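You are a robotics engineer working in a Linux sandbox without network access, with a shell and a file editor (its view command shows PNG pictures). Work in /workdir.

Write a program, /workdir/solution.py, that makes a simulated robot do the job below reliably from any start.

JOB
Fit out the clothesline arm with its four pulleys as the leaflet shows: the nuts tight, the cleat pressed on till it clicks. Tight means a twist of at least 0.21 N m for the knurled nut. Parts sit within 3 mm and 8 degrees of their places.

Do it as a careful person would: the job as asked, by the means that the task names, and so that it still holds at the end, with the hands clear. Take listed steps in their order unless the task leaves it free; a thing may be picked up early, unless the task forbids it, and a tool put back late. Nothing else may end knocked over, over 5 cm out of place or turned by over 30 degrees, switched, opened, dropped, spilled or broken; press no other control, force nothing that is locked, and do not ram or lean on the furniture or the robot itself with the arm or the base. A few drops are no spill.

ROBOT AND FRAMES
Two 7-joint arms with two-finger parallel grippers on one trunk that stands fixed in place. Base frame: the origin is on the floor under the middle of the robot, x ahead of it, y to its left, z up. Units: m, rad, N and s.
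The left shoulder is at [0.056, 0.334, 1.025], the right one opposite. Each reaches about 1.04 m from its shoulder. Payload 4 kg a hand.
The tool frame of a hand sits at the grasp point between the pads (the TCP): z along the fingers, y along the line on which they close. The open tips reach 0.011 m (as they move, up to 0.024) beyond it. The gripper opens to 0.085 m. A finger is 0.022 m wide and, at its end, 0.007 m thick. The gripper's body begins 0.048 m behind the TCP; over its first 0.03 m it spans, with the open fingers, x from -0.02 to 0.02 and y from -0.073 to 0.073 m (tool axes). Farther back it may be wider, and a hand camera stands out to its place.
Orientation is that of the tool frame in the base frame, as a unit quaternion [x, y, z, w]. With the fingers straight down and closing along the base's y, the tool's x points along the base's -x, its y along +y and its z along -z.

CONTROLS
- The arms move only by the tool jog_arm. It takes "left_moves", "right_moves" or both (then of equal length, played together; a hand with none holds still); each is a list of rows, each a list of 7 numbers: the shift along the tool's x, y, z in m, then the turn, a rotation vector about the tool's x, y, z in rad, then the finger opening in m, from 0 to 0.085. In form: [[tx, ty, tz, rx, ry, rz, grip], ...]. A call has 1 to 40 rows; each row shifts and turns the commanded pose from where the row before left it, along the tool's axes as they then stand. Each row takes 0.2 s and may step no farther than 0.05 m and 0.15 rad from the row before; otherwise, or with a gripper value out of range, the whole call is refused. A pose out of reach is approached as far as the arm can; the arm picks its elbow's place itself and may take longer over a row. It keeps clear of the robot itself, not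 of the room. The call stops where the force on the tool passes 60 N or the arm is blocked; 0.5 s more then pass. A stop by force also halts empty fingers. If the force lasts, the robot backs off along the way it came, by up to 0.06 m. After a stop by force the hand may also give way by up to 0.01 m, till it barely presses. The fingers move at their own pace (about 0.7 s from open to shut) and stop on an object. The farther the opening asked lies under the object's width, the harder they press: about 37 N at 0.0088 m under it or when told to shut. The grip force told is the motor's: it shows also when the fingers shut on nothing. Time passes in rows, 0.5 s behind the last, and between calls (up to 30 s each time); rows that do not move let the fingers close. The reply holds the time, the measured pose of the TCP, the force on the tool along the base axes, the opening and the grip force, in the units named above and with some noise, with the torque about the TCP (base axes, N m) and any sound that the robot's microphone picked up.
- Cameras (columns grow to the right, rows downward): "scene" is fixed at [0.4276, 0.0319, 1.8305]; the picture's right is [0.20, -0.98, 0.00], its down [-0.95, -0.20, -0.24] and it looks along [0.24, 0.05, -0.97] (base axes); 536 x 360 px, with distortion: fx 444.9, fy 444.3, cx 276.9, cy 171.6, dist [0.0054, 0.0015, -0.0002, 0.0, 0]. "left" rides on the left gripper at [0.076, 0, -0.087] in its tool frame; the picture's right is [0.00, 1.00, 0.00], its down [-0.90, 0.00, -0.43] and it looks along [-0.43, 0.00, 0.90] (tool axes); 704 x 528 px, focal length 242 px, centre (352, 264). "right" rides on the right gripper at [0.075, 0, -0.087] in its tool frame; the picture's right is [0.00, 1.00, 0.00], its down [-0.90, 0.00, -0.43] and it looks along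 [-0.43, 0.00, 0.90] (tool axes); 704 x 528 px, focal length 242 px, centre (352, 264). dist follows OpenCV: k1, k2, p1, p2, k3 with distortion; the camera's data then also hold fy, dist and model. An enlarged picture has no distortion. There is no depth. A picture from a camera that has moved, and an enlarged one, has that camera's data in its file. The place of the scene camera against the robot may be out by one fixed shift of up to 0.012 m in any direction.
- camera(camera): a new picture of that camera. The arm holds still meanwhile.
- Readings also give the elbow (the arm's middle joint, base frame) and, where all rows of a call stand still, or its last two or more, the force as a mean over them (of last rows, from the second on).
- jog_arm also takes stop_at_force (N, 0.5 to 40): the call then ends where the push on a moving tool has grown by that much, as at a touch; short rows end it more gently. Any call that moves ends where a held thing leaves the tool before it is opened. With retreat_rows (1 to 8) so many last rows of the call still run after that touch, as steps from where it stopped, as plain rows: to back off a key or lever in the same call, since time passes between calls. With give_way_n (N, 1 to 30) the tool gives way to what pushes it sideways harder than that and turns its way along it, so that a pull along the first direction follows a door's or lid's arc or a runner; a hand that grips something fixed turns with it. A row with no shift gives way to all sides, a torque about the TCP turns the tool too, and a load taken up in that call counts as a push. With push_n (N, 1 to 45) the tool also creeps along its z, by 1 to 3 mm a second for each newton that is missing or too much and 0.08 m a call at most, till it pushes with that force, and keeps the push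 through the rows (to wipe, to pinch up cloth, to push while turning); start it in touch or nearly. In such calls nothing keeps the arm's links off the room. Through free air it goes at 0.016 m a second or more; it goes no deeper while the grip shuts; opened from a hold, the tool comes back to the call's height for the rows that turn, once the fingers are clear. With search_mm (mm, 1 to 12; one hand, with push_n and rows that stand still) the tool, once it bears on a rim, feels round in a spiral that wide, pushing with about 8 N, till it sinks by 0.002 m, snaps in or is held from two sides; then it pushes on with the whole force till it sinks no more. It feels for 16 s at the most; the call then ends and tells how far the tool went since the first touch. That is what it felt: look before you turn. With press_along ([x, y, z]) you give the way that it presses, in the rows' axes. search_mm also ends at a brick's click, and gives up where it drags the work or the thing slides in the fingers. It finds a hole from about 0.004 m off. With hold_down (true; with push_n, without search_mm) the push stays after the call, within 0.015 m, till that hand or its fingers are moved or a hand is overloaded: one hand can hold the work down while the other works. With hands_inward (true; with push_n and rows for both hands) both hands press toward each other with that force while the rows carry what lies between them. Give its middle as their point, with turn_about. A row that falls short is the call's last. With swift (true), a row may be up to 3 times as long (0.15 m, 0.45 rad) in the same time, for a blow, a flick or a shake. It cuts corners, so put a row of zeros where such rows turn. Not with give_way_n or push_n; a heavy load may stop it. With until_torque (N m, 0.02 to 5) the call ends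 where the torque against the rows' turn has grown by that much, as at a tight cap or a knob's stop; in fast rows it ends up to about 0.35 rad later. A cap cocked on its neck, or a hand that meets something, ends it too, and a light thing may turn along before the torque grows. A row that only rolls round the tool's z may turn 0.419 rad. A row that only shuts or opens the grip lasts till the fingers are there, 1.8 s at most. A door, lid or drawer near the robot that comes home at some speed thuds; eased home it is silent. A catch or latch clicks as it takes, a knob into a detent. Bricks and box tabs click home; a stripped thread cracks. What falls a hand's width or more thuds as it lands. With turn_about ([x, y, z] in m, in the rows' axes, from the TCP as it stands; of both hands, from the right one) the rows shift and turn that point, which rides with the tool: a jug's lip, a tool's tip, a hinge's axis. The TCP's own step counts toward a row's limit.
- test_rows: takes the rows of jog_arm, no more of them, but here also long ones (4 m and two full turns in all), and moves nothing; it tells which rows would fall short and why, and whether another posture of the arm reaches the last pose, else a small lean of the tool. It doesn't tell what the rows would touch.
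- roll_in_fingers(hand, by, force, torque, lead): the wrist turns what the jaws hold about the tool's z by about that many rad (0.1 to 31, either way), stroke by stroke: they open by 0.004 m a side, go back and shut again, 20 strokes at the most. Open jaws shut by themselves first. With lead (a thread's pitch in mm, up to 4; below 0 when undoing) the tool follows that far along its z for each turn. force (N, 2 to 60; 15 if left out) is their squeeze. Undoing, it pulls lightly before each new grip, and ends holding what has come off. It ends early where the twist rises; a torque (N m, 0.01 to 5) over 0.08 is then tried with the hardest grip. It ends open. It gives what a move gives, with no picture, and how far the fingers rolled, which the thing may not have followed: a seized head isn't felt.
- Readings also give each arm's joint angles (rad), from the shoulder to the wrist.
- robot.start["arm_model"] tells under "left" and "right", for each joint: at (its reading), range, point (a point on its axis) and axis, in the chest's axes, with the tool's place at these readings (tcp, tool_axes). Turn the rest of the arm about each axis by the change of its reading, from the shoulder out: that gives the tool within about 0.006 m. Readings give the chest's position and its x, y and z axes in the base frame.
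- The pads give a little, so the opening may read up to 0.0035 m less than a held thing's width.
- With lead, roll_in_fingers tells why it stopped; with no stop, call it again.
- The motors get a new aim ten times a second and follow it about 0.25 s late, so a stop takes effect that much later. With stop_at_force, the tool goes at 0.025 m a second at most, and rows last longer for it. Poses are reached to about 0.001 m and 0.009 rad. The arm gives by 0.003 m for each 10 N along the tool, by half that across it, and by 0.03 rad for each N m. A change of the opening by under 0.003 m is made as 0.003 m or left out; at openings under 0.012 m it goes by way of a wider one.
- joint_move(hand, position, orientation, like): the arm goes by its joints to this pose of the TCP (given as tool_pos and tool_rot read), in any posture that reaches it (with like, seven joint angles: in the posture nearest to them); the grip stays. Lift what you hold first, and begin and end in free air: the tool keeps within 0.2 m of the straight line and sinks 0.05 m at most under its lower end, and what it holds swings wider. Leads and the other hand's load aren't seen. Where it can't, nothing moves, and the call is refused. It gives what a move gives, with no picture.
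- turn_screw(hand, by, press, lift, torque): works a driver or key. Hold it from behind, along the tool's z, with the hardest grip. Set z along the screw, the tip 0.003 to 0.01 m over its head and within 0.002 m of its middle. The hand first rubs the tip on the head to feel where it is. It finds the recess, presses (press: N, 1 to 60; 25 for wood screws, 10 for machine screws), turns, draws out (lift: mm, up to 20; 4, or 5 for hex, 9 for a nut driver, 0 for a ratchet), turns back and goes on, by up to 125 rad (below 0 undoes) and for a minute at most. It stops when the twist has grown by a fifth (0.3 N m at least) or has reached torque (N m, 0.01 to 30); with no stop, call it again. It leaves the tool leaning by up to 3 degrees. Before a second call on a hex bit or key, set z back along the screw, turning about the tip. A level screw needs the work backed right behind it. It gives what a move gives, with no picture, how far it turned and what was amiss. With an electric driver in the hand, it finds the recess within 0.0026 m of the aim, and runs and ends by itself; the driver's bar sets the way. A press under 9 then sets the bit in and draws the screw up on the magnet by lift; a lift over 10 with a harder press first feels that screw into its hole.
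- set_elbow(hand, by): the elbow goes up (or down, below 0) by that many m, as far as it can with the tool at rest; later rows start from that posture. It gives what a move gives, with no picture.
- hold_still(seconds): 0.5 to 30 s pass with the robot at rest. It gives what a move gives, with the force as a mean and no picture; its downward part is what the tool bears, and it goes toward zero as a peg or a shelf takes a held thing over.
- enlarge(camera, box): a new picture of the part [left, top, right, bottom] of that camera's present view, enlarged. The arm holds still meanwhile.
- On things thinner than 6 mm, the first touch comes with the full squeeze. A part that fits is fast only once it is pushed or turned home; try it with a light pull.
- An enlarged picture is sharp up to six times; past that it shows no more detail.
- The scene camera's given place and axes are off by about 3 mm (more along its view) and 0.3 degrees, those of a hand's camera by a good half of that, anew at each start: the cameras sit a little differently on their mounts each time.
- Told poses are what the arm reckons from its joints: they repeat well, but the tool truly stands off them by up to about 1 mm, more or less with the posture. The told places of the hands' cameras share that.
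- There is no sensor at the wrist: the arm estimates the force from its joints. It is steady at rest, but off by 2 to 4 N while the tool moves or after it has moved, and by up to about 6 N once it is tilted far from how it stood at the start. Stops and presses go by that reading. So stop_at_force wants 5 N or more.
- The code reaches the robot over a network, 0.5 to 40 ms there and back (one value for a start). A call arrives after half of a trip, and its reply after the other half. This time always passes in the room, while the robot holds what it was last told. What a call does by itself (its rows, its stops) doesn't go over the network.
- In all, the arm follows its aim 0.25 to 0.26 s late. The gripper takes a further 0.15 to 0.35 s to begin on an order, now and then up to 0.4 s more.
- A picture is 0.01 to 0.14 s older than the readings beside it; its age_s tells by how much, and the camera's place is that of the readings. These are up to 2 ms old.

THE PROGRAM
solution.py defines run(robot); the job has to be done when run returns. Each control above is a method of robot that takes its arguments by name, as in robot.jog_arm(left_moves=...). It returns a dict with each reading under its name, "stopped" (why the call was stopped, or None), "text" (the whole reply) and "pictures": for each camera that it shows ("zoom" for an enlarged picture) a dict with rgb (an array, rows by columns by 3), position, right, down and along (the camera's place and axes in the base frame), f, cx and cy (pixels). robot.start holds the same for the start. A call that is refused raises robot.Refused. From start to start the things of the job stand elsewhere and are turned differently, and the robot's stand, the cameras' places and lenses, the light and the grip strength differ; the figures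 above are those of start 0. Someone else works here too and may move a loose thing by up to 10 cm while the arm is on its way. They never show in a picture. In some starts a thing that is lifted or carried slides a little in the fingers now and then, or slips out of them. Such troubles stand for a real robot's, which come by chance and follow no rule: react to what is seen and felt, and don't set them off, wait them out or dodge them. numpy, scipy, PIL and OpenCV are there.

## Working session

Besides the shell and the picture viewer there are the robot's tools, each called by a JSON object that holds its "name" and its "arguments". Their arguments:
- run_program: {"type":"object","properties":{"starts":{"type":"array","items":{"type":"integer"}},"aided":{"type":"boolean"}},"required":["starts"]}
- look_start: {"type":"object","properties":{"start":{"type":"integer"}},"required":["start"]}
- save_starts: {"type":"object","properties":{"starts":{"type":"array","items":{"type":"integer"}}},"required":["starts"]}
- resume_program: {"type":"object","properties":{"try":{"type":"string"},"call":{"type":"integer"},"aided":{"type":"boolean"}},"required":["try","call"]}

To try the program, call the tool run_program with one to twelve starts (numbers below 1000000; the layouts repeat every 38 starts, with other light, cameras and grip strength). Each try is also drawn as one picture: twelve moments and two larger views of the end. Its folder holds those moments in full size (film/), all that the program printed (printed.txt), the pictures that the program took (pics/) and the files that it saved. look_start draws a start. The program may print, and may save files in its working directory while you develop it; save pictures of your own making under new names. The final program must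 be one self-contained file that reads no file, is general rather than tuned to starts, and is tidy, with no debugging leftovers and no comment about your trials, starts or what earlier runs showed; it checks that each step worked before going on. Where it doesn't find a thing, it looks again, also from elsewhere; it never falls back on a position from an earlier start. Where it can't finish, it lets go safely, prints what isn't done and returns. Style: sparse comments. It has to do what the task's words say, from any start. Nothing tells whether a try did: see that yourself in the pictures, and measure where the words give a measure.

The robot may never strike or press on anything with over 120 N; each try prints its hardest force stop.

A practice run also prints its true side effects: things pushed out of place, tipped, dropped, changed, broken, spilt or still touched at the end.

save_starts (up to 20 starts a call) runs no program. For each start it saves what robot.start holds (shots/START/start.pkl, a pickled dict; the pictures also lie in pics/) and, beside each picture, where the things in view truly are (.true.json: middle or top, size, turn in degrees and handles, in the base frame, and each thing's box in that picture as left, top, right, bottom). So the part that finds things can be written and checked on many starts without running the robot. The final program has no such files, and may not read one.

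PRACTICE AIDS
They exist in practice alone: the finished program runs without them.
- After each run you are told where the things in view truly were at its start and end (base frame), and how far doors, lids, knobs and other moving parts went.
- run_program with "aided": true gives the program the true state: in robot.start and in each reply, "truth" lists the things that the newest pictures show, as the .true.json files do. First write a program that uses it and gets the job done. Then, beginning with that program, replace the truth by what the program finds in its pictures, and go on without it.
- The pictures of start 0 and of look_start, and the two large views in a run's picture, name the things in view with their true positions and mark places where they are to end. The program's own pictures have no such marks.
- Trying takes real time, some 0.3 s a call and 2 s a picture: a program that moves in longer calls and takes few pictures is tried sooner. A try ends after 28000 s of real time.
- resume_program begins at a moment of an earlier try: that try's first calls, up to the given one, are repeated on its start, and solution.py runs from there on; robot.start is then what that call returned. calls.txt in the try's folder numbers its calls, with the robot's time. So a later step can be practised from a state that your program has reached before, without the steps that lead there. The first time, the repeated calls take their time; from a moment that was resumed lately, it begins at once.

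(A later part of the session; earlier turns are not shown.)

View /tmp/a.png

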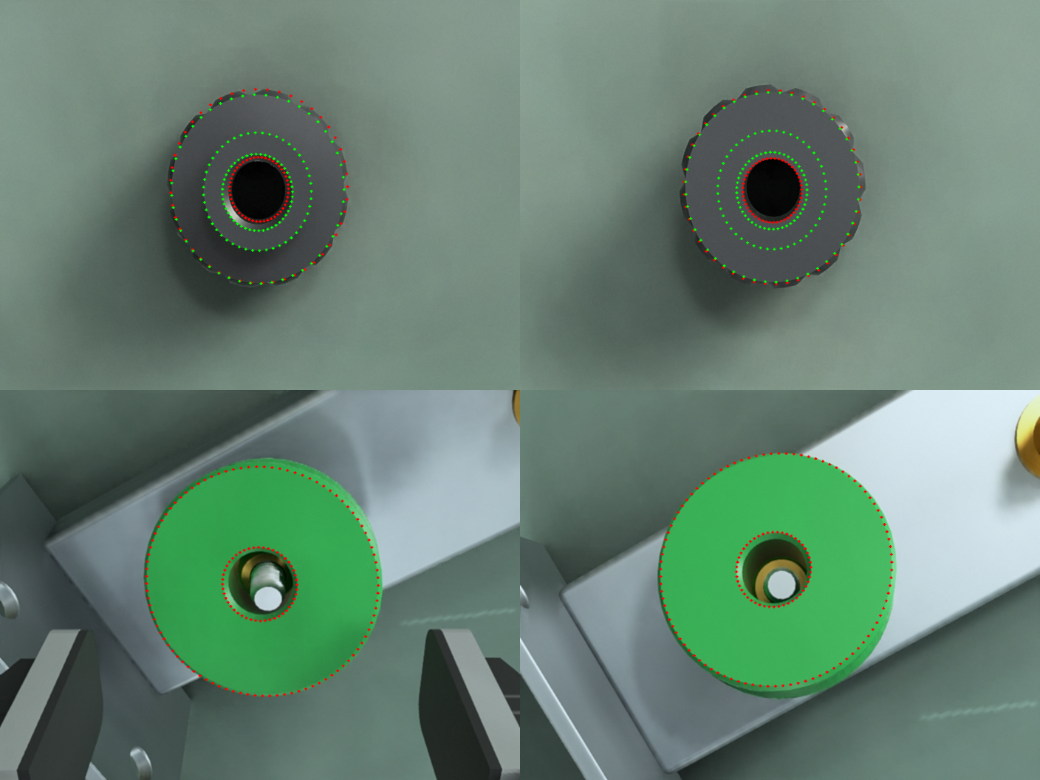

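```bash
cd /workdir/dev; wc -l p?_*.py; md5sum ../solution.py; cat p3_job.py
```

```text
  384 p1_vision.py
  335 p2_hand.py
  646 p3_job.py
 1365 total
2ce9bda9e3e960c99590753cdfb96cec  ../solution.py


# ---------------------------------------------------------------- planning

LEANS = np.arange(0, 0.56, 0.05)


@dataclass(eq=False)
class Plan:
    hand: Hand
    thing: Thing
    lean: float
    crosswise: bool      # the jaws close along the thing's x axis
    take: float          # azimuths of the tool
    put: float
    cost: float

    @property
    def width(self):
        return jaw_width(self.thing.kind, self.crosswise)

    @property
    def backward(self):
        return self.thing.kind.period > np.pi and np.cos(self.take - self.thing.yaw) < 0


def jaw_width(kind, crosswise):
    return 2 * kind.half[0] if crosswise else kind.width


def grasp_pose(thing, azimuth, lean, width):
    """With a lean the thing's axis runs near the pads' lowest corner, so that they meet all of it."""
    axes, aside = tool_axes(azimuth, lean), 7 * MM * np.clip(lean / 0.3, -1, 1)
    anchor = thing.foot + (thing.kind.tips + (11 * MM - abs(aside)) * np.sin(abs(lean))) * UP
    return Pose(anchor - axes @ (-aside, 0, fingertip(width)), axes)


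def clearance(points, obstacles):
    return min((float(thing.distance(points).min()) for thing in obstacles), default=1.0)


def best_azimuth(hand, thing, lean, crosswise, margin, obstacles):
    """The cost and the azimuth of the best way to have the thing between the jaws."""
    bearing, width = hand.bearing(thing.pos), jaw_width(thing.kind, crosswise)
    if thing.kind.period:
        offsets = wrap(thing.yaw + crosswise * np.pi / 2 + np.array([0, np.pi]) - bearing)
    else:
        offsets = np.radians(np.arange(-90, 91, 10))
    gripper = gripper_points(width + 2 * margin)
    near = [other for other in obstacles if other.distance(thing.foot) < 0.12]
    best = (np.inf, 0.0)
    for offset in offsets[np.abs(offsets) < 2.3]:
        pose = grasp_pose(thing, bearing + offset, lean, width)
        span = hand.span(pose)
        if span > REACH or hand.span(pose.at(TABLE + 0.085)) > STRETCH - 4 * MM:
            continue
        room = clearance(pose.pos + gripper @ pose.rot.T, near)
        if room > 0.5 * MM:
            cost = 0.2 * offset ** 2 + max(0, 6 - room / MM) + 40 * max(0, span - 0.69)
            best = min(best, (cost, bearing + offset))
    return best


def plan_move(hand, thing, goal, obstacles, leans, crosswise=False):
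    obstacles = [other for other in obstacles if other is not thing]
    plans = []
    for lean in leans:
        taking = best_azimuth(hand, thing, lean, crosswise, thing.kind.margin, obstacles)
        putting = best_azimuth(hand, goal, lean, crosswise, 3 * MM, obstacles)
        cost = taking[0] + putting[0] + 6 * lean + crosswise
        if np.isfinite(cost):
            plans.append(Plan(hand, thing, lean, crosswise, taking[1], putting[1], cost))
    return plans


def tool_pose_for(held, goal, azimuth):
    """Where the tool must be for the held thing to stand upright at goal, turned near azimuth."""
    level = Pose(goal.pos, held.rot.T)
    spin = azimuth - level.angles[0]
    if held.kind.period:
        spin = goal.yaw + np.round((spin - goal.yaw) / held.kind.period) * held.kind.period
    axes = turn(spin * UP) @ level.rot
    return Pose(goal.pos - axes @ held.pos, axes)


# ---------------------------------------------------------------- what is where

LEFT_SIDE, RIGHT_SIDE, MIDDLE = (0.62, 0.32), (0.62, -0.24), (0.64, 0.06)
ELSEWHERE = ((0.52, 0.46), (0.52, -0.38), (0.52, -0.02), (0.74, 0.40), (0.74, -0.30), (0.74, 0.12))


def places_of(kind):
    return (4,) if kind is CLEAT else (0, 1, 2, 3)


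class Bench:
    """Knows where the rail, the trays and the parts are, and finds them again."""

    def __init__(self, robot):
        self.left, self.right = self.hands = Hand(robot, "left"), Hand(robot, "right")
        self.rail = None
        self.trays, self.loose, self.fitted = [], [], []

    def use(self, hand):
        (self.right if hand is self.left else self.left).park()
        return hand

    def overview(self, station):
        x, y = station
        hand = self.use(self.left if y > 0 else self.right)
        hand.travel(Pose(np.array([x - 0.17, y, 1.05]), tool_axes(0.0, 0.35)), HOVER + 0.03)
        return hand.look(np.array([x, y, TABLE]), 0.24)

    def take_stock(self, station):
        view, centre, span = self.overview(station), np.array([*station, TABLE]), (0.25, 0.37)
        tray = match([view], TRAY, centre + TRAY.height * UP, span, 2 * MM, all_yaws(TRAY, np.radians(1.5)))[0]
        if tray.score > 0.6:
            self.trays = [other for other in self.trays if other.distance(tray.foot) > 0] + [tray]
        found = [thing for thing in scan_parts(view, centre, span)
                 if not self.on_rail(thing) and (thing.score > 0.58 or self.floor(thing.pos) > TABLE)]
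        unseen = [thing for thing in self.loose if not view.inside(view.project(thing.pos), 50)]
        self.loose = found + [thing for thing in unseen if all(other.distance(thing.foot) > 0 for other in found)]

    def wanted(self, kind):
        return sum((kind, place) not in self.fitted for place in places_of(kind))

    def parts(self, kind):
        """The likeliest of the loose parts seen, no more than there can be."""
        seen = [thing for thing in self.loose if thing.kind is kind]
        return sorted(seen, key=lambda thing: -thing.score)[:self.wanted(kind)]

    def search(self, kind):
        """Looks from one place after another till all the loose parts of this kind are seen."""
        sides = (LEFT_SIDE, MIDDLE, RIGHT_SIDE)
        for count, station in enumerate((sides if kind in (BUSH, PULLEY) else sides[::-1]) + ELSEWHERE):
            self.take_stock(station)
            if len(self.parts(kind)) >= (self.wanted(kind) if count < 2 else 1):
                return

    def inspect(self, kind, centre, span):
        """The likeliest way in which a further part of this kind stands or lies near centre, from two views."""
        hand = self.use(min(self.hands, key=lambda hand: norm(centre - hand.shoulder)))
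        pose = Pose(at_height(centre, HOVER + span), tool_axes(hand.bearing(centre), 0.25))
        views = []
        for aside in (-0.035, 0.035):
            hand.travel(pose.shifted(aside * pose.rot[:, 1] - 0.07 * pose.heading), HOVER)
            views.append(hand.look(at_height(centre, TRAY_FLOOR), span + 0.03))
        found = [thing for shape in (kind, *FALLEN[kind]) for floor in TABLE + np.array([0, 4, 9, 14, 19]) * MM
                 for thing in match(views, shape, at_height(centre, floor + shape.height), span, 0.7 * MM,
                                    all_yaws(shape, 0.06), count=5)]
        known = self.fixtures() + [thing for other in PARTS for thing in self.parts(other)]
        found = [thing for thing in found if thing.overlap(known) < (0.5 if thing.kind is kind else 0.25)
                 and (kind.colour == "grey" or right_colour(views[0], thing))]
        return max(found, key=lambda thing: thing.score * (1 if thing.kind is kind else 1.2),
                   default=upright(kind, centre))

    def comb(self, kind, first):
        """Inspects the table piece by piece, from this point outward, till a part is plainly seen."""
        grid = [np.array([x, y, TABLE]) for x in (0.45, 0.61, 0.77) for y in np.arange(-0.48, 0.6, 0.16)]
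        found = []
        for centre in sorted([first] + grid, key=lambda point: norm(point - first)):
            found.append(self.inspect(kind, centre, 0.085))
            if found[-1].score > 0.6:
                return found[-1]
        return max(found, key=lambda thing: thing.score - 0.3 * norm(thing.foot - first))

    def on_rail(self, thing):
        return any(norm(flat(thing.pos - self.seat(kind, place).pos)) < 0.025 for kind, place in self.fitted)

    def floor(self, point):
        return TRAY_FLOOR if any(tray.distance(at_height(point, TABLE)) < 0 for tray in self.trays) else TABLE

    def post(self, place):
        kind = PEG if place == 4 else STUD
        return upright(kind, at_height(self.rail.point(PLACES[place]), TABLE + kind.height), self.rail.yaw)

    def seat(self, kind, place):
        yaw = self.rail.yaw + (np.pi / 2 if kind is CLEAT else 0)
        return upright(kind, at_height(self.rail.point(PLACES[place]), TABLE + kind.seat), yaw)

    def fixtures(self, but_place=None):
        x, y = TRAY.half[0] - 3 * MM, TRAY.half[1] - 3 * MM
        rims = [block(tray.point(*middle), half, tray.yaw) for tray in self.trays for side in (-1, 1)
                for middle, half in (((side * x, 0), (3 * MM, y)), ((0, side * y), (x, 3 * MM)))]
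        rail = [block(self.rail.point(TUBE_MIDDLE), TUBE.half, self.rail.yaw),
                block(at_height(self.rail.point(-0.054), TABLE + 0.06), (0.002, 0.045), self.rail.yaw)]
        posts = [self.post(place) for place in range(5) if place != but_place]
        fitted = [self.seat(kind, place) for kind, place in self.fitted if place != but_place]
        return rims + rail + posts + fitted

    def obstacles(self, but_place=None):
        return self.fixtures(but_place) + [thing for thing in self.loose if thing in self.parts(thing.kind)]

    def sight_post(self, hand, place):
        """The top of the post, or of the nut that hides it, or None."""
        post = self.post(place)
        view = hand.look(post.pos, 24 * MM)
        found = locate(view, self.seat(NUT, place) if (NUT, place) in self.fitted else post, 10 * MM, hand, swing=0.1)
        return found if found.score > 0.5 else None

    def find_rail(self):
        """Finds the rail from high up, then takes its line from two studs seen closely."""
        before = self.rail
        for station in (MIDDLE, (0.60, 0.16), (0.66, -0.06)):
            for self.rail in scan_rail(self.overview(station), np.array([*station, TABLE]), (0.22, 0.22), before):
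                if self.align_rail():
                    return
        self.rail = before
        raise Trouble("the clothesline arm was not found")

    def stand_over(self, place, rather):
        """Brings a camera over this post and returns its hand."""
        post = self.post(place)
        hand = self.use(min(self.hands, key=lambda hand: max(norm(flat(post.pos - hand.shoulder)), 0.8)
                            + MM * (hand is not rather)))
        pose = Pose(at_height(post.pos, HOVER + 0.01), tool_axes(hand.bearing(post.pos), 0.25))
        hand.travel(pose.shifted(-0.06 * pose.heading), HOVER + 0.01)
        return hand

    def align_rail(self):
        tips = {}
        for place in (0, 2, 1, 3):
            found = self.sight_post(self.stand_over(place, self.left), place)
            if found is not None:
                tips[place] = found.pos
            if len(tips) == 2:
                first, last = sorted(tips)
                along = flat(tips[last] - tips[first])
                if abs(norm(along) - PLACES[last] + PLACES[first]) > 3 * MM:
                    return False
                origin = tips[first] - PLACES[first] * along / norm(along)
                self.rail = upright(TUBE, at_height(origin, TABLE + TUBE.height), np.arctan2(along[1], along[0]))
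                return True
        return False

    def sight_part(self, hand, kind, place):
        """The part of this kind that is on the post, at its seat or stuck above it, or None."""
        seat = self.seat(kind, place)
        view = hand.look(seat.pos + 5 * MM * UP, max(kind.half) + 18 * MM)
        tries = [refine(view, replace(seat, pos=seat.pos + above * UP), (0.5, 0.5, 15), (0.03, 0.03), hand,
                        reaches=WIDE) for above in np.arange(-2.5, 17, 2.5) * MM]
        found = max(tries, key=lambda thing: thing.score - 0.05 * norm(flat(thing.pos - seat.pos)) / MM)
        return found if found.score > (0.7 if kind is NUT else 0.5) else None

    def get_ready(self):
        for hand, kind, side in ((self.right, NUT, RIGHT_SIDE), (self.left, PULLEY, LEFT_SIDE)):
            for attempt, aside in enumerate((0, 0, 0.1, -0.1)):
                self.take_stock((side[0], side[1] + aside))
                targets = sorted(self.parts(kind), key=lambda thing: norm(thing.pos - hand.shoulder))
                if targets and calibrate(self.use(hand), targets[attempt % 2 % len(targets)]):
                    break
            else:
                raise Trouble(f"no {kind.name} was seen clearly")
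            self.take_stock(side)
        self.find_rail()

    def spare_spot(self, kind):
        """A bare place on the table that both hands reach."""
        corner, shape, cell = np.array([0.36, -0.25]), (120, 170), 3 * MM
        edges, seen = self.overview(MIDDLE).slopes(corner, shape, cell, TABLE)
        bare = cv2.distanceTransform(((np.abs(edges) < 0.02 ** 2) & seen).astype(np.uint8), cv2.DIST_L2, 5) * cell
        spots = np.stack(np.broadcast_arrays(corner[0] + cell * np.arange(shape[0])[:, None],
                                             corner[1] + cell * np.arange(shape[1])[None], TABLE), -1)
        room = np.min([thing.distance(spots) for thing in self.obstacles() + self.trays], axis=0)
        far = np.max([np.linalg.norm((spots - hand.shoulder)[..., :2], axis=-1) for hand in self.hands], axis=0)
        merit = np.minimum(bare, 0.06) + np.minimum(room, 0.08) - 0.3 * np.abs(far - 0.6) - (far > 0.68)
        best = spots[np.unravel_index(merit.argmax(), shape)]
        return upright(kind, best + kind.height * UP, self.seat(kind, 0).yaw, 1.0)


# ---------------------------------------------------------------- the job

PITCH = 1.25 * MM
NUT_TORQUE = 0.33
STROKE = 4.6
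FLANGE = 2 * MM
PUSHING_WIDTH = {BUSH: 16 * MM, PULLEY: 19 * MM, GUARD: 12 * MM, CLEAT: 0.0}
# A part is on its post when it stops no higher than this above its seat.
ENTERED = {BUSH: 24 * MM, PULLEY: 20 * MM, GUARD: 5 * MM, NUT: 7.8 * MM, CLEAT: 4 * MM}


class Job(Bench):
    def __init__(self, robot):
        super().__init__(robot)
        self.source = None    # where the load came from, and the tool's azimuth there
        self.mishap = np.array([*MIDDLE, TABLE])

    # ------------------------------------------------------------ gripping and carrying

    def grip(self, hand, thing, azimuth, lean, width, slack=0.0):
        pose = grasp_pose(thing, azimuth, lean, width)
        hand.travel(pose.shifted((thing.kind.height - thing.kind.tips + 6 * MM) * UP), HOVER)
        hand.move(pose, step=0.005, stop_at_force=8)
        if hand.pose.pos[2] > pose.pos[2] + 2.5 * MM:
            raise Trouble(f"the fingers met something beside the {thing.kind.name}")
        hand.set_grip(0)
        if abs(hand.width - width + MM) > 3.5 * MM + slack:
            hand.set_grip(max(width, hand.width) + 10 * MM)
            raise Trouble(f"the {thing.kind.name} was not gripped")

    def plan_grip(self, thing, place, leans):
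        """Readies the hand that best grips what stands at this place of the rail."""
        plans = [plan for hand in self.hands
< truncated lines 310-344 >
...ut of the fingers")
        pose = tool_pose_for(hand.held, goal, azimuth)
        hand.travel(pose.shifted(20 * MM * UP), self.carrying_height(hand), 0.03)
        if hand.lower(pose.shifted(-8 * MM * UP), 6) < -4 * MM:
            raise Trouble(f"there is nothing to set the {goal.kind.name} on")
        self.let_go(hand)
        self.loose.append(goal)

    # ------------------------------------------------------------ parts that have fallen

    def pick_up(self, hand, thing, azimuth, lean, along=0.0):
        width = thing.kind.width
        self.use(hand).grip = min(OPEN, width + 2 * thing.kind.margin)
        self.grip(hand, replace(thing, pos=thing.point(along)), azimuth, lean, width, slack=6 * MM)
        self.source, hand.held = (thing, azimuth), hand.carried(thing)

    def plan_lowest_grip(self, thing, spot):
        """The way to the spot with the fingers as far down as the things around allow, or None."""
        for tips in np.arange(self.floor(thing.pos) + 2 * MM - thing.foot[2], thing.kind.tips + 2 * MM, 2 * MM):
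            kind = replace(thing.kind, tips=tips)
            goal = upright(kind, spot + kind.height * UP, thing.yaw)
            plans = [plan for hand in self.hands
                     for plan in plan_move(hand, replace(thing, kind=kind), goal, self.obstacles(), LEANS)]
            if plans:
                return min(plans, key=lambda plan: plan.cost + 3 * plan.backward)
        return None

    def lay_out(self, plan, spot, yaw):
        """Lays the part on the spot with its top toward yaw, or as near to that as the wrist allows."""
        thing = plan.thing
        put = yaw + plan.backward * np.copysign(1.9, plan.hand.bearing(spot) - yaw)
        self.pick_up(plan.hand, thing, plan.take, plan.lean)
        self.put_down(plan.hand, upright(thing.kind, spot + thing.kind.height * UP, thing.yaw + put - plan.take), put)

    def tip_up(self, hand, thing, azimuth):
        """Turns the part by nearly a quarter about the jaws' axis; its weight does the rest."""
        kind = replace(thing.kind, tips=2 * MM)
        tipped = replace(kind, height=2 * kind.half[0])
        thing = upright(kind, at_height(thing.pos, TABLE + kind.height), azimuth)
        self.pick_up(hand, thing, azimuth, -0.25, along=22 * MM - kind.half[0])
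        hand.held = hand.carried(Thing(tipped, thing.point(kind.half[0], 0, -kind.height / 2),
                                       thing.rot @ turn([0, 1.4, 0])))
        goal = upright(tipped, at_height(thing.pos, TABLE + tipped.height), azimuth)
        hand.swing_wrist(tool_pose_for(hand.held, goal, azimuth).at(CLEAR + 0.08))
        self.put_down(hand, goal, azimuth)
        hand.unbend()

    def stand_up(self, kind, thing):
        """Makes a loose, upright part of one that may lie or lean; if it is hemmed in, it has to wait."""
        spot = None
        for _ in range(8):
            if thing.score < 0.35:
                return
            at_spot = spot is not None and norm(flat(thing.pos - spot)) < 0.025
            level = thing.score > 0.65 and thing.foot[2] < self.floor(thing.pos) + 6 * MM
            if thing.kind is kind and (level or at_spot):
                self.loose.append(thing)
                return
            spot = self.spare_spot(kind).foot if spot is None else spot
            farther = max(self.hands, key=lambda hand: norm(spot - hand.shoulder))
            outward = farther.bearing(spot)
            askew = wrap(thing.yaw - outward, thing.kind.period) if thing.kind.period else 0.0
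            if at_spot and abs(askew) < 0.4:
                self.tip_up(farther, thing, outward + askew)
            elif plan := self.plan_lowest_grip(thing, spot):
                self.lay_out(plan, spot, outward)
            else:
                self.loose.append(block(thing.pos, thing.kind.half, thing.yaw))
                return
            thing = self.inspect(kind, self.loose.pop().pos, 0.035)

    def round_up(self, kind):
        """Finds the loose parts again, with a close look for any that is in a new place or missing."""
        known = self.parts(kind)
        self.search(kind)
        for thing in self.parts(kind):
            if all(norm(flat(thing.pos - other.pos)) > 6 * MM for other in known):
                self.loose.remove(thing)
                self.stand_up(kind, self.inspect(kind, thing.pos, 0.035))
        if not self.parts(kind):
            self.stand_up(kind, self.comb(kind, self.mishap))
        elif len(self.parts(kind)) < self.wanted(kind):
            thing = self.inspect(kind, self.mishap, 0.085)
            if thing.score > 0.6:
                self.stand_up(kind, thing)

    # ------------------------------------------------------------ mounting

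    def thread_on(self, hand, place, azimuth):
        """Lowers the load onto its post till it meets something; returns the tool's pose at the seat."""
        kind = hand.held.kind
        for aside in np.array([0, 0.8, -0.8, 0, 1.6, -1.6]) * MM:
            height = self.carrying_height(hand)
            pose = tool_pose_for(hand.held, self.seat(kind, place), azimuth)
            hand.travel(pose.at(height).shifted(-0.075 * pose.heading), height, 0.03)
            post = self.sight_post(hand, place)
            if post is None or norm(post.pos - self.post(place).pos) > 5 * MM:
                raise Trouble("the clothesline arm is not where it was")
            self.rail.pos += flat(post.pos - self.post(place).pos)
            seat = self.seat(kind, place)
            hand.check_hold()
            hover = (post.pos[2] - seat.foot[2] + 4 * MM) * UP
            hand.travel(tool_pose_for(hand.held, seat, azimuth).shifted(hover), height, 0.025)
            hand.check_hold()
            pose = tool_pose_for(hand.held, seat, azimuth).shifted(aside * pose.heading)
            hand.move(pose.at(hand.aim.pos[2] - MM))
            gap = hand.lower(pose, 6)
            if gap < -4 * MM:
                raise Trouble(f"the {kind.name} found no seat")
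            if gap < ENTERED[kind] or not hand.loaded:
                return pose
        raise Trouble(f"the {kind.name} does not go onto its post")

    def push_home(self, hand, kind, place, above, firmly):
        """Presses on the part with both fingertips; returns the hand and how far above its seat it ends."""
        seat, width = self.seat(kind, place), PUSHING_WIDTH[kind]
        top = seat.foot + FLANGE * UP if kind is BUSH else seat.pos
        plans = []
        for other in self.hands:
            for lean in LEANS:
                axes = tool_axes(other.bearing(top), lean)
                touching = (-11 * MM if lean else 0, 0, fingertip(width))
                pose = Pose(top - axes @ touching, axes)
                if other.span(pose.shifted(0.02 * UP)) < REACH + 5 * MM:
                    plans.append((lean + 0.01 * (other is not hand), other, pose))
        if not plans:
            raise Trouble(f"the {kind.name} is out of reach")
        _, hand, pose = min(plans, key=lambda plan: plan[0])
        self.use(hand).set_grip(width)
        hand.travel(pose.shifted((max(above, 0) + 5 * MM) * UP), HOVER)
        gap = hand.press(pose, 36)
        if firmly and not self.is_home(kind, gap):
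            gap = hand.bear_down(pose, 48)
        hand.rise(HOVER)
        return hand, gap

    def is_home(self, kind, gap):
        return any(hand.clicks for hand in self.hands) if kind is CLEAT else gap < 1.3 * MM

    def see_home(self, hand, kind, place, gap):
        """Makes sure that the part is on its post and right down; gap is what the hand has felt."""
        for attempt in range(5):
            found = self.sight_part(hand, kind, place) or self.sight_part(self.stand_over(place, hand), kind, place)
            if found is None:
                raise Trouble(f"the {kind.name} is not on its post")
            above = found.pos[2] - self.seat(kind, place).pos[2]
            if above < 4 * MM and self.is_home(kind, gap):
                return
            if kind is NUT or attempt == 4:
                raise Unfinished(f"the {kind.name} does not go home")
            hand, gap = self.push_home(hand, kind, place, max(above, gap), firmly=attempt > 0)

    def mount(self, plan, place):
        hand, kind = plan.hand, plan.thing.kind
        for other in self.hands:
            other.clicks = 0
        pose = self.thread_on(hand, place, plan.put)
        if kind is NUT:
            self.run_down(hand, place)
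            return self.tighten(hand, place)
        if kind is CLEAT and not hand.clicks:
            hand.press(pose, 32)
        gap = hand.pose.pos[2] - pose.pos[2]
        self.let_go(hand)
        return self.see_home(hand, kind, place, gap)

    def run_down(self, hand, place):
        """Spins the nut most of the way down in long strokes."""
        firm, slack = NUT.width - 3 * MM, NUT.width + 8 * MM
        to_go = 2 * np.pi * (STUD.height + NUT.height - NUT.seat - 1.6 * MM) / PITCH
        stroke = STROKE / 2 + wrap(hand.aim.angles[0] - hand.bearing(self.post(place).pos))
        hand.held = None
        while to_go > 1:
            stroke = min(stroke, to_go)
            to_go -= stroke
            back = min(STROKE, max(to_go, 3.0))
            rows = ([[0, 0, 0, 0, 0, 0, firm], [0, 0, PITCH * stroke / (2 * np.pi), 0, 0, 0, firm]]
                    + hand.turn_rows(stroke, firm) + [[0, 0, 0, 0, 0, 0, slack]] + hand.turn_rows(-back, slack))
            hand.grip = slack
            if hand.jog(rows)["stopped"]:
                break
            stroke = back

    def tighten(self, hand, place):
        """Turns the nut between the jaws on till it takes the torque."""
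        for _ in range(5):
            reply = hand.roll_in_fingers(by=31, lead=PITCH / MM, torque=NUT_TORQUE)
            tight = "torque asked" in (reply["stopped"] or "")
            if tight:
                break
        hand.rise(HOVER)
        self.see_home(hand, NUT, place, 0.0)
        if not tight:
            raise Unfinished("a nut does not come tight")

    def take_up_again(self, kind, place):
        """Finishes a part that is on its post already; False if there is none."""
        hand = self.stand_over(place, self.left)
        found = self.sight_part(hand, kind, place)
        if found is None:
            return False
        if kind is NUT:
            nut = upright(NUT, found.pos)
            plan = self.plan_grip(nut, place, (0.0,))
            self.grip(plan.hand, nut, plan.take, 0.0, NUT.width)
            self.tighten(plan.hand, place)
        else:
            self.see_home(hand, kind, place, 2 * MM)
        return True

    # ------------------------------------------------------------ the steps

    def bring_rail_near(self):
        """Drags the rail closer if some stud is out of reach for an upright hand."""
        studs = np.array([self.post(place).foot for place in range(4)])

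        def farthest(shift):
            return np.min([np.linalg.norm((studs + shift - hand.shoulder)[:, :2], axis=1)
                           for hand in self.hands], axis=0).max()

        if farthest(np.zeros(3)) < 0.695:
            return
        corners = np.array([self.rail.point(x, y, -TUBE.height) for x, half in ((-0.056, 0.045), (0.313, 0.029))
                            for y in (-half, 0, half)])

        def cost(shift):
            swept = corners + np.linspace(0.3, 1, 5)[:, None, None] * shift
            room = min((tray.distance(swept).min() for tray in self.trays), default=1.0)
            return norm(shift) + 30 * max(0, farthest(shift) - 0.68) + 5 * max(0, 8 * MM - room)

        shift = min((np.array([x, y, 0]) * MM for x in range(-160, 1, 5) for y in range(-60, 61, 5)), key=cost)
        handle = ([self.post(1)] + [self.seat(kind, 1) for kind, place in self.fitted if place == 1])[-1]
        plan = self.plan_grip(handle, 1, LEANS)
        hand = plan.hand
        self.grip(hand, handle, plan.take, plan.lean, plan.width)
        hand.move(hand.aim.shifted(shift), step=0.008)
        self.let_go(hand)
        self.find_rail()

    def try_to_fit(self, kind, place):
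        self.bring_rail_near()
        if not self.parts(kind):
            raise Trouble(f"no loose {kind.name} is in sight")
        seat, obstacles = self.seat(kind, place), self.obstacles(but_place=place)

        def direct(parts):
            return [plan for hand in self.hands for thing in parts
                    for plan in plan_move(hand, thing, seat, obstacles, (0.0,) if kind is NUT else LEANS)]

        plans = direct(self.parts(kind))
        if not plans:
            spot = self.spare_spot(kind)
            plans = [plan for hand in self.hands for thing in self.parts(kind) for crosswise in {False, kind is GUARD}
                     for plan in plan_move(hand, thing, spot, self.obstacles(), LEANS, crosswise)]
            if not plans or not direct([spot]):
                raise Trouble(f"no {kind.name} can be brought to its place")
            plan = min(plans, key=lambda plan: plan.cost)
            self.take(plan)
            self.put_down(plan.hand, spot, plan.put)
            plans = direct([spot])
        plan = min(plans, key=lambda plan: plan.cost)
        self.take(plan)
        self.mount(plan, place)

    def free_hands(self):
        """Puts back what is still held and lifts the hands off the work."""
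        for hand in self.hands:
            if hand.held is not None or hand.pose.pos[2] < HOVER - 5 * MM:
                self.mishap = at_height(hand.pose.pos, TABLE)
            if hand.loaded:
                with suppress(Trouble):
                    self.put_down(hand, *self.source)
            if not hand.loaded:
                hand.held = None
            hand.rise(HOVER)
            hand.unbend()

    def fit(self, kind, place):
        for attempts_left in range(5, -1, -1):
            try:
                if attempts_left == 5:
                    self.try_to_fit(kind, place)
                else:
                    self.find_rail()
                    if not self.take_up_again(kind, place):
                        self.round_up(kind)
                        self.try_to_fit(kind, place)
                self.fitted.append((kind, place))
                return
            except Trouble as trouble:
                if not attempts_left:
                    raise Unfinished(trouble) from trouble
                print(f"{trouble}; trying again")
                self.free_hands()


def run(robot):
    job = Job(robot)
    steps = [(kind, place) for kind in PARTS for place in places_of(kind)]
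    try:
        job.get_ready()
        for kind, place in steps:
            job.fit(kind, place)
    except (Trouble, Unfinished, robot.Refused) as reason:
        missing = ", ".join(f"{kind.name} {place + 1}" for kind, place in steps if (kind, place) not in job.fitted)
        print(f"Stopped: {reason}. Not fitted: {missing}.")
    job.free_hands()
    for hand in job.hands:
        hand.rise(HOVER + 0.08)
```

```bash
cd /workdir/dev; cat p1_vision.py
```

```text
"""Fits out the clothesline arm: bushes, pulleys, guards, knurled nuts, then the cleat.

The clothesline arm is called the rail here, to tell it from the robot's arms. A thing's
pose is that of the middle of its top face; the jaws close along its y axis.
"""
import re
from contextlib import suppress
from dataclasses import dataclass, replace

import cv2
import numpy as np
from scipy.optimize import least_squares
from scipy.spatial.transform import Rotation

MM = 1e-3
UP = np.array([0.0, 0.0, 1.0])
TABLE = 0.740
TRAY_FLOOR = 0.744


def wrap(angle, period=2 * np.pi):
    return (angle + period / 2) % period - period / 2


def turn(vector):
    return Rotation.from_rotvec(vector).as_matrix()


def norm(vector):
    return float(np.linalg.norm(vector))


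def flat(vector):
    return np.array([vector[0], vector[1], 0.0])


def at_height(point, z):
    return np.array([point[0], point[1], z])


# ---------------------------------------------------------------- shapes

def ring(radius, z=0.0, count=48):
    """Edge samples as rows of point and tangent, with the face to their left; sizes in mm."""
    a = np.arange(count) * 2 * np.pi / count
    points = np.c_[radius * np.cos(a), radius * np.sin(a), np.full(count, z)]
    return np.c_[points * MM, -np.sin(a), np.cos(a), np.zeros(count)]


def hole(radius):
    return ring(radius) * (1, 1, 1, -1, -1, 1)


def line(start, end, z, spacing, least):
    start, end = np.array([*start, z], float), np.array([*end, z], float)
    count = max(least, int(norm(end - start) / spacing))
    share = (np.arange(count) + 1.0) / (count + 1)
    tangent = (end - start) / norm(end - start)
    return np.c_[(start + np.outer(share, end - start)) * MM, np.tile(tangent, (count, 1))]


def path(corners, z=0.0, spacing=1.5, least=2):
    return np.vstack([line(a, b, z, spacing, least) for a, b in zip(corners, corners[1:])])


def mirrored(corners, z=0.0):
    """A path and its image across the x axis."""
    return np.vstack([path(corners, z), path([(x, -y) for x, y in corners], z)])


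def outline(quarter, z=0.0, spacing=1.5, least=4):
    """A polygon that is symmetric about both axes, from its corners in the first quadrant."""
    half = list(quarter) + [(-x, y) for x, y in reversed(quarter)]
    return path(half + [(-x, -y) for x, y in half] + half[:1], z, spacing, least)


@dataclass(frozen=True, eq=False)
class Kind:
    name: str
    edges: np.ndarray
    height: float
    half: tuple            # half of the footprint along x and y
    period: float = 0.0    # turn after which it looks the same; 0 for round things
    colour: str = ""
    face: float = 0.0      # a radius on which the top face shows its colour
    width: float = 0.0     # between the jaws
    margin: float = 0.0    # of the open jaws, on each side
    tips: float = 0.0      # lowest point of the fingers above the foot
    seat: float = 0.0      # top face above the table once it is mounted


BUSH = Kind("bush", np.vstack([hole(4.35), ring(6.2), ring(11, -17)]), 19 * MM,
            (11 * MM, 11 * MM), 0, "brass", 5.3 * MM, 14 * MM, 8 * MM, 4 * MM, 37 * MM)
PULLEY = Kind("pulley", np.vstack([hole(8.35), ring(26, count=96)]), 15 * MM,
              (27 * MM, 27 * MM), 0, "green", 17 * MM, 54 * MM, 5 * MM, 1.5 * MM, 35 * MM)
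GUARD = Kind("guard", np.vstack([hole(4.6), outline([(12, 32.5)])]), 29 * MM,
             (12 * MM, 32.5 * MM), np.pi, "grey", 8 * MM, 65 * MM, 4 * MM, 13 * MM, 39.5 * MM)
NUT = Kind("nut", np.vstack([hole(4.35), ring(13.1)]), 16 * MM,
           (14 * MM, 14 * MM), 0, "grey", 9 * MM, 28 * MM, 6 * MM, 4 * MM, 55.5 * MM)
CLEAT = Kind("cleat", outline([(36, 4), (10, 8)], least=20), 23.5 * MM,
             (36 * MM, 8 * MM), np.pi, "red", 4 * MM, 19 * MM, 6 * MM, 9 * MM, 41.5 * MM)
PARTS = (BUSH, PULLEY, GUARD, NUT, CLEAT)


def lying(kind, height, half, width, tips, edges, period=2 * np.pi):
    """Sizes in mm; tips is the highest that the fingers may be."""
    return replace(kind, edges=np.vstack(edges), height=height * MM, half=(half[0] * MM, half[1] * MM),
                   width=width * MM, tips=tips * MM, period=period)


# How a part may lie after a fall: on its side with its top toward x, or on its back.
FALLEN = {
    BUSH: [lying(BUSH, 21, (10, 11), 14, 4, [mirrored([(-10, 11), (-8, 11), (-8, 7), (8, 7)], -12),
                                             mirrored([(8, 0), (8, 5)], -11), mirrored([(-9, 0), (-9, 8)], -3)])],
    PULLEY: [],
    GUARD: [lying(GUARD, 24, (14.5, 32.5), 65, 15,
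                  [mirrored([(14.5, 0), (14.5, 32.5), (-14.5, 32.5), (-14.5, 30), (12, 30), (12, 0)])]),
            lying(GUARD, 29, (12, 32.5), 65, 18,
                  [ring(4.6, -26.5), mirrored([(12, 0), (12, 30)], -26.5), mirrored([(-12, 0), (-12, 30)], -26.5),
                   mirrored([(-12, 30), (12, 30)]), mirrored([(-12, 32.5), (12, 32.5)])], np.pi)],
    NUT: [lying(NUT, 28, (8, 14), 28, 11, [mirrored([(8, 14), (-4, 14), (-4, 8), (-8, 8)], -14),
                                           mirrored([(8, 0), (8, 11)], -3), mirrored([(-4, 0), (-4, 11)], -3)]),
          lying(NUT, 16, (14, 14), 28, 6, [ring(5.2), ring(8), ring(13.1, -4)], 0)],
    CLEAT: [lying(CLEAT, 19, (11.75, 36), 72, 9, [mirrored([(-11.75, 0), (-11.75, 11), (3, 11)]),
                                                  mirrored([(3, 11), (7.75, 36), (11.75, 36), (11.75, 0)], -3.5)])],
}

STUD = Kind("stud", np.vstack([ring(3), ring(4, -1)]), 47 * MM, (4 * MM, 4 * MM),
            width=8 * MM, margin=10 * MM, tips=21 * MM)
PEG = Kind("peg", np.vstack([outline([(3, 5)], 0, 0.5), outline([(4, 6)], -2, 0.5)]), 30 * MM,
           (4 * MM, 6 * MM), np.pi)
TRAY = Kind("tray", outline([(120, 110)], 0, 4), 12 * MM, (120 * MM, 110 * MM), np.pi)

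# The rail's origin is the foot of the stud next to the wall plate; x points to its free end.
PLACES = np.array([0, 80, 160, 240, 295]) * MM
TUBE = Kind("tube", outline([(182, 28.5)], 0, 2), 18 * MM, (182 * MM, 29 * MM), np.pi)
TUBE_MIDDLE = 130 * MM


@dataclass(eq=False)
class Thing:
    kind: Kind
    pos: np.ndarray
    rot: np.ndarray
    score: float = 0.0

    @property
    def yaw(self):
        return float(np.arctan2(self.rot[1, 0], self.rot[0, 0]))

    @property
    def foot(self):
        return self.pos - self.kind.height * self.rot[:, 2]

    def point(self, x=0.0, y=0.0, z=0.0):
        return self.pos + self.rot @ (x, y, z)

    def overlap(self, others):
        """The share of its outline that runs in or along the others."""
        points = self.foot + self.kind.edges[:, :2] @ self.rot[:, :2].T + 3 * MM * UP
        return np.mean(np.any([other.distance(points) < MM for other in others], axis=0))

    def distance(self, points):
        """From the block or cylinder that the thing fills down to the table; below 0 within."""
        local = (points - self.pos) @ self.rot
        if self.kind.period:
            out = np.abs(local[..., :2]) - self.kind.half
            side = np.linalg.norm(np.maximum(out, 0), axis=-1) + np.minimum(out.max(axis=-1), 0)
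        else:
            side = np.linalg.norm(local[..., :2], axis=-1) - self.kind.half[0]
        return np.maximum(side, local[..., 2])


def upright(kind, pos, yaw=0.0, score=0.0):
    return Thing(kind, np.array(pos, float), turn(yaw * UP), score)


def block(top, half, yaw):
    return upright(Kind("block", None, top[2] - TABLE, half, np.pi), top, yaw)


# ---------------------------------------------------------------- vision

WIDE = (2.0, 1.4, 1.0, 0.6, 0.35)     # how far from the model edges are sought, in mm, round by round


class View:
    """A picture with the pose of the camera; the columns of rot are right, down and along."""

    def __init__(self, picture, pos, rot):
        self.rgb = picture["rgb"]
        self.image = cv2.GaussianBlur(np.sqrt(self.rgb.astype(np.float32) / 255 + 0.01), (0, 0), 0.9)
        self.pos, self.rot = pos, rot
        self.f, self.centre = picture["f"], np.array([picture["cx"], picture["cy"]])
        self.size = np.array(self.rgb.shape[1::-1])

    def project(self, points):
        local = (points - self.pos) @ self.rot
        return self.centre + self.f * local[..., :2] / np.maximum(local[..., 2:], 1e-3)

    def inside(self, pixels, border=3):
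        return np.all((pixels > border) & (pixels < self.size - 1 - border), axis=-1)

    def sample(self, pixels):
        pixels = np.clip(pixels, -5, 5000).astype(np.float32)
        return cv2.remap(self.image, pixels[..., 0], pixels[..., 1], cv2.INTER_LINEAR,
                         borderMode=cv2.BORDER_REPLICATE)

    def colour(self, points):
        return np.median(self.sample(self.project(points)[None])[0] ** 2, axis=0)

    def slopes(self, corner, shape, cell, z):
        """Edges on the level z as complex numbers of twice their direction, cell by cell."""
        x, y = (corner[i] + cell * np.arange(shape[i]) for i in (0, 1))
        pixels = self.project(np.stack(np.broadcast_arrays(x[:, None], y[None], z), -1))
        plan = self.sample(pixels)
        slope = (cv2.Sobel(plan, cv2.CV_32F, 0, 1) + 1j * cv2.Sobel(plan, cv2.CV_32F, 1, 0)) / 8
        seen = self.inside(pixels)
        return (slope ** 2).sum(2) * seen, seen


def match(views, kind, centre, span, cell, yaws=(0.0,), count=1):
    """The best level poses within span of centre, by how well the pictures' edges agree."""
    pad = int(np.linalg.norm(kind.edges[:, :2], axis=1).max() / cell) + 2
    cells = (np.broadcast_to(span, 2) / cell).astype(int)
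    shape = [cv2.getOptimalDFTSize(int(n)) for n in 2 * (cells + pad) + 1]
    corner = centre[:2] - (cells + pad) * cell
    levels = np.unique(kind.edges[:, 2])
    spectra = []
    for z in levels:
        fields = np.array([view.slopes(corner, shape, cell, centre[2] + z)[0] for view in views])
        strength = np.sqrt(np.abs(fields))
        field = np.mean(fields / (strength * (strength + 0.02) + 1e-9), axis=0)
        spectra.append(np.fft.fft2(field.astype(np.complex64)))
    best = np.full(2 * cells + 1, -1.0)
    best_yaw = np.zeros(best.shape)
    for yaw in yaws:
        total = 0
        for z, spectrum in zip(levels, spectra):
            edges = kind.edges[kind.edges[:, 2] == z]
            points = (edges[:, 0] + 1j * edges[:, 1]) * np.exp(1j * yaw) / cell
            pattern = np.zeros(shape, np.complex64)
            np.add.at(pattern, (np.rint(points.real).astype(int), np.rint(points.imag).astype(int)),
                      -((edges[:, 3] + 1j * edges[:, 4]) * np.exp(1j * yaw)) ** 2)
            total = total + spectrum * np.conj(np.fft.fft2(pattern))
        score = np.fft.ifft2(total).real[pad:, pad:][:best.shape[0], :best.shape[1]] / len(kind.edges)
        best_yaw[score > best] = yaw
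        best = np.maximum(best, score)
    found, apart = [], max(2, int(min(kind.half) / cell))
    for _ in range(count):
        i, j = np.unravel_index(best.argmax(), best.shape)
        pos = [*(corner + cell * (np.array([i, j]) + pad)), centre[2]]
        found.append(upright(kind, pos, best_yaw[i, j], float(best[i, j])))
        best[max(0, i - apart):i + apart + 1, max(0, j - apart):j + apart + 1] = -1
    return found


def right_colour(view, thing):
    kind = thing.kind
    face = view.colour(thing.pos + ring(kind.face / MM)[:, :3] @ thing.rot.T)
    bore = view.colour(thing.pos + ring(2.5)[:, :3] @ thing.rot.T)
    red, green, blue = face
    brass = red > 0.9 * green > 0.6 * red and (red > 1.5 * blue or bore[0] > 2 * bore[2])
    return {"brass": brass,
            "green": green > 1.25 * red and green > 1.1 * blue,
            "red": red > 1.2 * green and red > 1.2 * blue and green < 1.4 * blue,
            "grey": face.max() < 1.4 * face.min() and bore.sum() < 0.85 * face.sum() and not brass}[kind.colour]


def trace(view, points, tangents, reach):
    """For each model point the first edge met on leaving the face: pixel, normal and strength."""
    pixels = view.project(points)
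    along = view.project(points + 0.1 * MM * tangents) - pixels
    along /= np.linalg.norm(along, axis=1, keepdims=True)
    across = np.c_[-along[:, 1], along[:, 0]]
    width = max(2, int(reach * view.f / norm(points.mean(0) - view.pos)))
    steps = np.arange(-width - 2, width + 3)
    scan = pixels[:, None] + steps[None, :, None] * across[:, None]
    profile = sum(view.sample(scan + k * along[:, None]) for k in (-2, 0, 2)) / 3
    slope = np.linalg.norm(profile[:, 2:] - profile[:, :-2], axis=2)
    middle = slope[:, 1:-1]
    peaks = middle * ((middle >= slope[:, :-2]) & (middle >= slope[:, 2:]))
    belief = peaks ** 3 / (peaks ** 3 + 0.018 ** 3) * np.exp(-0.3 * (steps[2:-2] / width) ** 2)
    index = np.argmax(belief / (1 - 0.9 * belief) * np.cumprod(1 - 0.9 * belief, axis=1), axis=1)
    rows = np.arange(len(points))
    a, b, c = (slope[rows, index + k] for k in range(3))
    offset = steps[index + 2] + np.clip(0.5 * (a - c) / np.minimum(a - 2 * b + c, -1e-6), -1, 1)
    return pixels + offset[:, None] * across, across, peaks[rows, index]


def in_sight(view, thing, hand):
    """Which edge samples neither the thing itself nor the fingers hide."""
    points = thing.pos + thing.kind.edges[:, :3] @ thing.rot.T
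    rays = points[:, None] + np.linspace(0.004, 0.5, 60)[None, :, None] * (view.pos - points)[:, None]
    seen = view.inside(view.project(points), 6)
    if thing.kind in (BUSH, STUD, PEG):
        local = (rays - thing.pos) @ thing.rot
        core = {BUSH: 7.3, STUD: 3.0, PEG: 3.0}[thing.kind] * MM
        seen &= ~np.any((np.hypot(local[..., 0], local[..., 1]) < core) & (local[..., 2] < -0.3 * MM), axis=1)
    if hand is not None:
        seen &= ~np.any(hand.covers(rays), axis=1)
    return seen


def refine(view, thing, shift, tilt=(0, 0), hand=None, size=0.007, reaches=(1.0, 0.6, 0.35)):
    """Fits the thing's edges to the picture.

    shift (mm) and tilt (rad) tell how far the pose may be off along and about the thing's
    axes, size how far its apparent size may be. The result's score is the share of its edges
    that the picture bears out.
    """
    loose = np.array([*np.multiply(shift, MM), *tilt, 0.03 if thing.kind.period else 0, size])
    free = loose > 0

    def posed(values, points):
        change = np.zeros(7)
        change[free] = values * loose[free]
        pose = Thing(thing.kind, thing.pos + thing.rot @ change[:3], thing.rot @ turn(change[3:6]))
        return pose, pose.pos + (1 + change[6]) * points @ pose.rot.T

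    values, fit = np.zeros(free.sum()), thing
    to_mm = norm(thing.pos - view.pos) / view.f / MM
    for reach in reaches:
        edges = thing.kind.edges[in_sight(view, fit, hand)]
        if len(edges) < 0.3 * len(thing.kind.edges):
            return replace(fit, score=0.0)
        pixels, across, strength = trace(view, posed(values, edges[:, :3])[1], edges[:, 3:] @ fit.rot.T, reach * MM)
        weight = np.minimum(strength / 0.04, 1.0) * 40 / np.sqrt(len(edges))

        def gaps(values):
            return to_mm * np.sum((view.project(posed(values, edges[:, :3])[1]) - pixels) * across, axis=1)

        for _ in range(3):
            trust = weight / np.sqrt(1 + (gaps(values) / (0.3 * reach)) ** 2)
            values = least_squares(lambda v: np.r_[trust * gaps(v), v], values, method="lm").x
        fit = posed(values, edges[:, :3])[0]
    close = np.abs(gaps(values)) < max(0.2, 0.8 * to_mm)
    fit.score = float(np.mean(close & (strength > 0.018)))
    return fit


def locate(view, thing, span, hand=None, swing=0.2):
    """The upright thing's exact pose, if it lies within span of where it is thought to be."""
    kind = thing.kind
    yaws = thing.yaw + (np.arange(-swing, swing + 0.01, 0.05) if kind.period else np.zeros(1))
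    small = max(kind.half) < 10 * MM
    rough = match([view], kind, thing.pos, span, (0.25 if small else 0.5) * MM, yaws)[0]
    if small:
        return refine(view, rough, (1, 1, 0), hand=hand, size=0.03, reaches=(0.5, 0.35))
    return refine(view, rough, (2, 2, 0.5), hand=hand)


def all_yaws(kind, step):
    return np.arange(0, kind.period, step) if kind.period else (0.0,)


def scan_parts(view, centre, span):
    """The upright parts in a picture from high up."""
    found = []
    for kind in PARTS:
        top = at_height(centre, TRAY_FLOOR + kind.height)
        found += [thing for thing in match([view], kind, top, span, MM, all_yaws(kind, np.radians(4)), count=12)
                  if thing.score > 0.5 and right_colour(view, thing)]
    parts = []
    for thing in sorted(found, key=lambda thing: -thing.score):
        if all(other.distance(thing.foot) > 0.5 * min(thing.kind.half) + 4 * MM for other in parts):
            parts.append(thing)
    return parts


def scan_rail(view, centre, span, before=None):
    """The likeliest poses of the rail, each turned as it was before or else as its studs show."""
    posts = np.array([(x + dx * MM, dy * MM, z * MM) for x in PLACES[:4] for z in range(4, 31, 2)
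                      for dx, dy in ((0, 0), (3, 0), (-3, 0), (0, 3), (0, -3))]).reshape(-1, 5, 3)

    def merit(rail):
        if before is not None:
            return np.cos(rail.yaw - before.yaw)
        return view.sample(view.project(rail.pos + posts @ rail.rot.T)).std(axis=1).mean()

    top = at_height(centre, TABLE + TUBE.height)
    tubes = match([view], TUBE, top, span, 2 * MM, all_yaws(TUBE, np.radians(1)), count=2)
    return [max((upright(TUBE, tube.point(-side * TUBE_MIDDLE), tube.yaw + (side < 0) * np.pi, tube.score)
                 for side in (1, -1)), key=merit) for tube in tubes if tube.score > 0.35]
```

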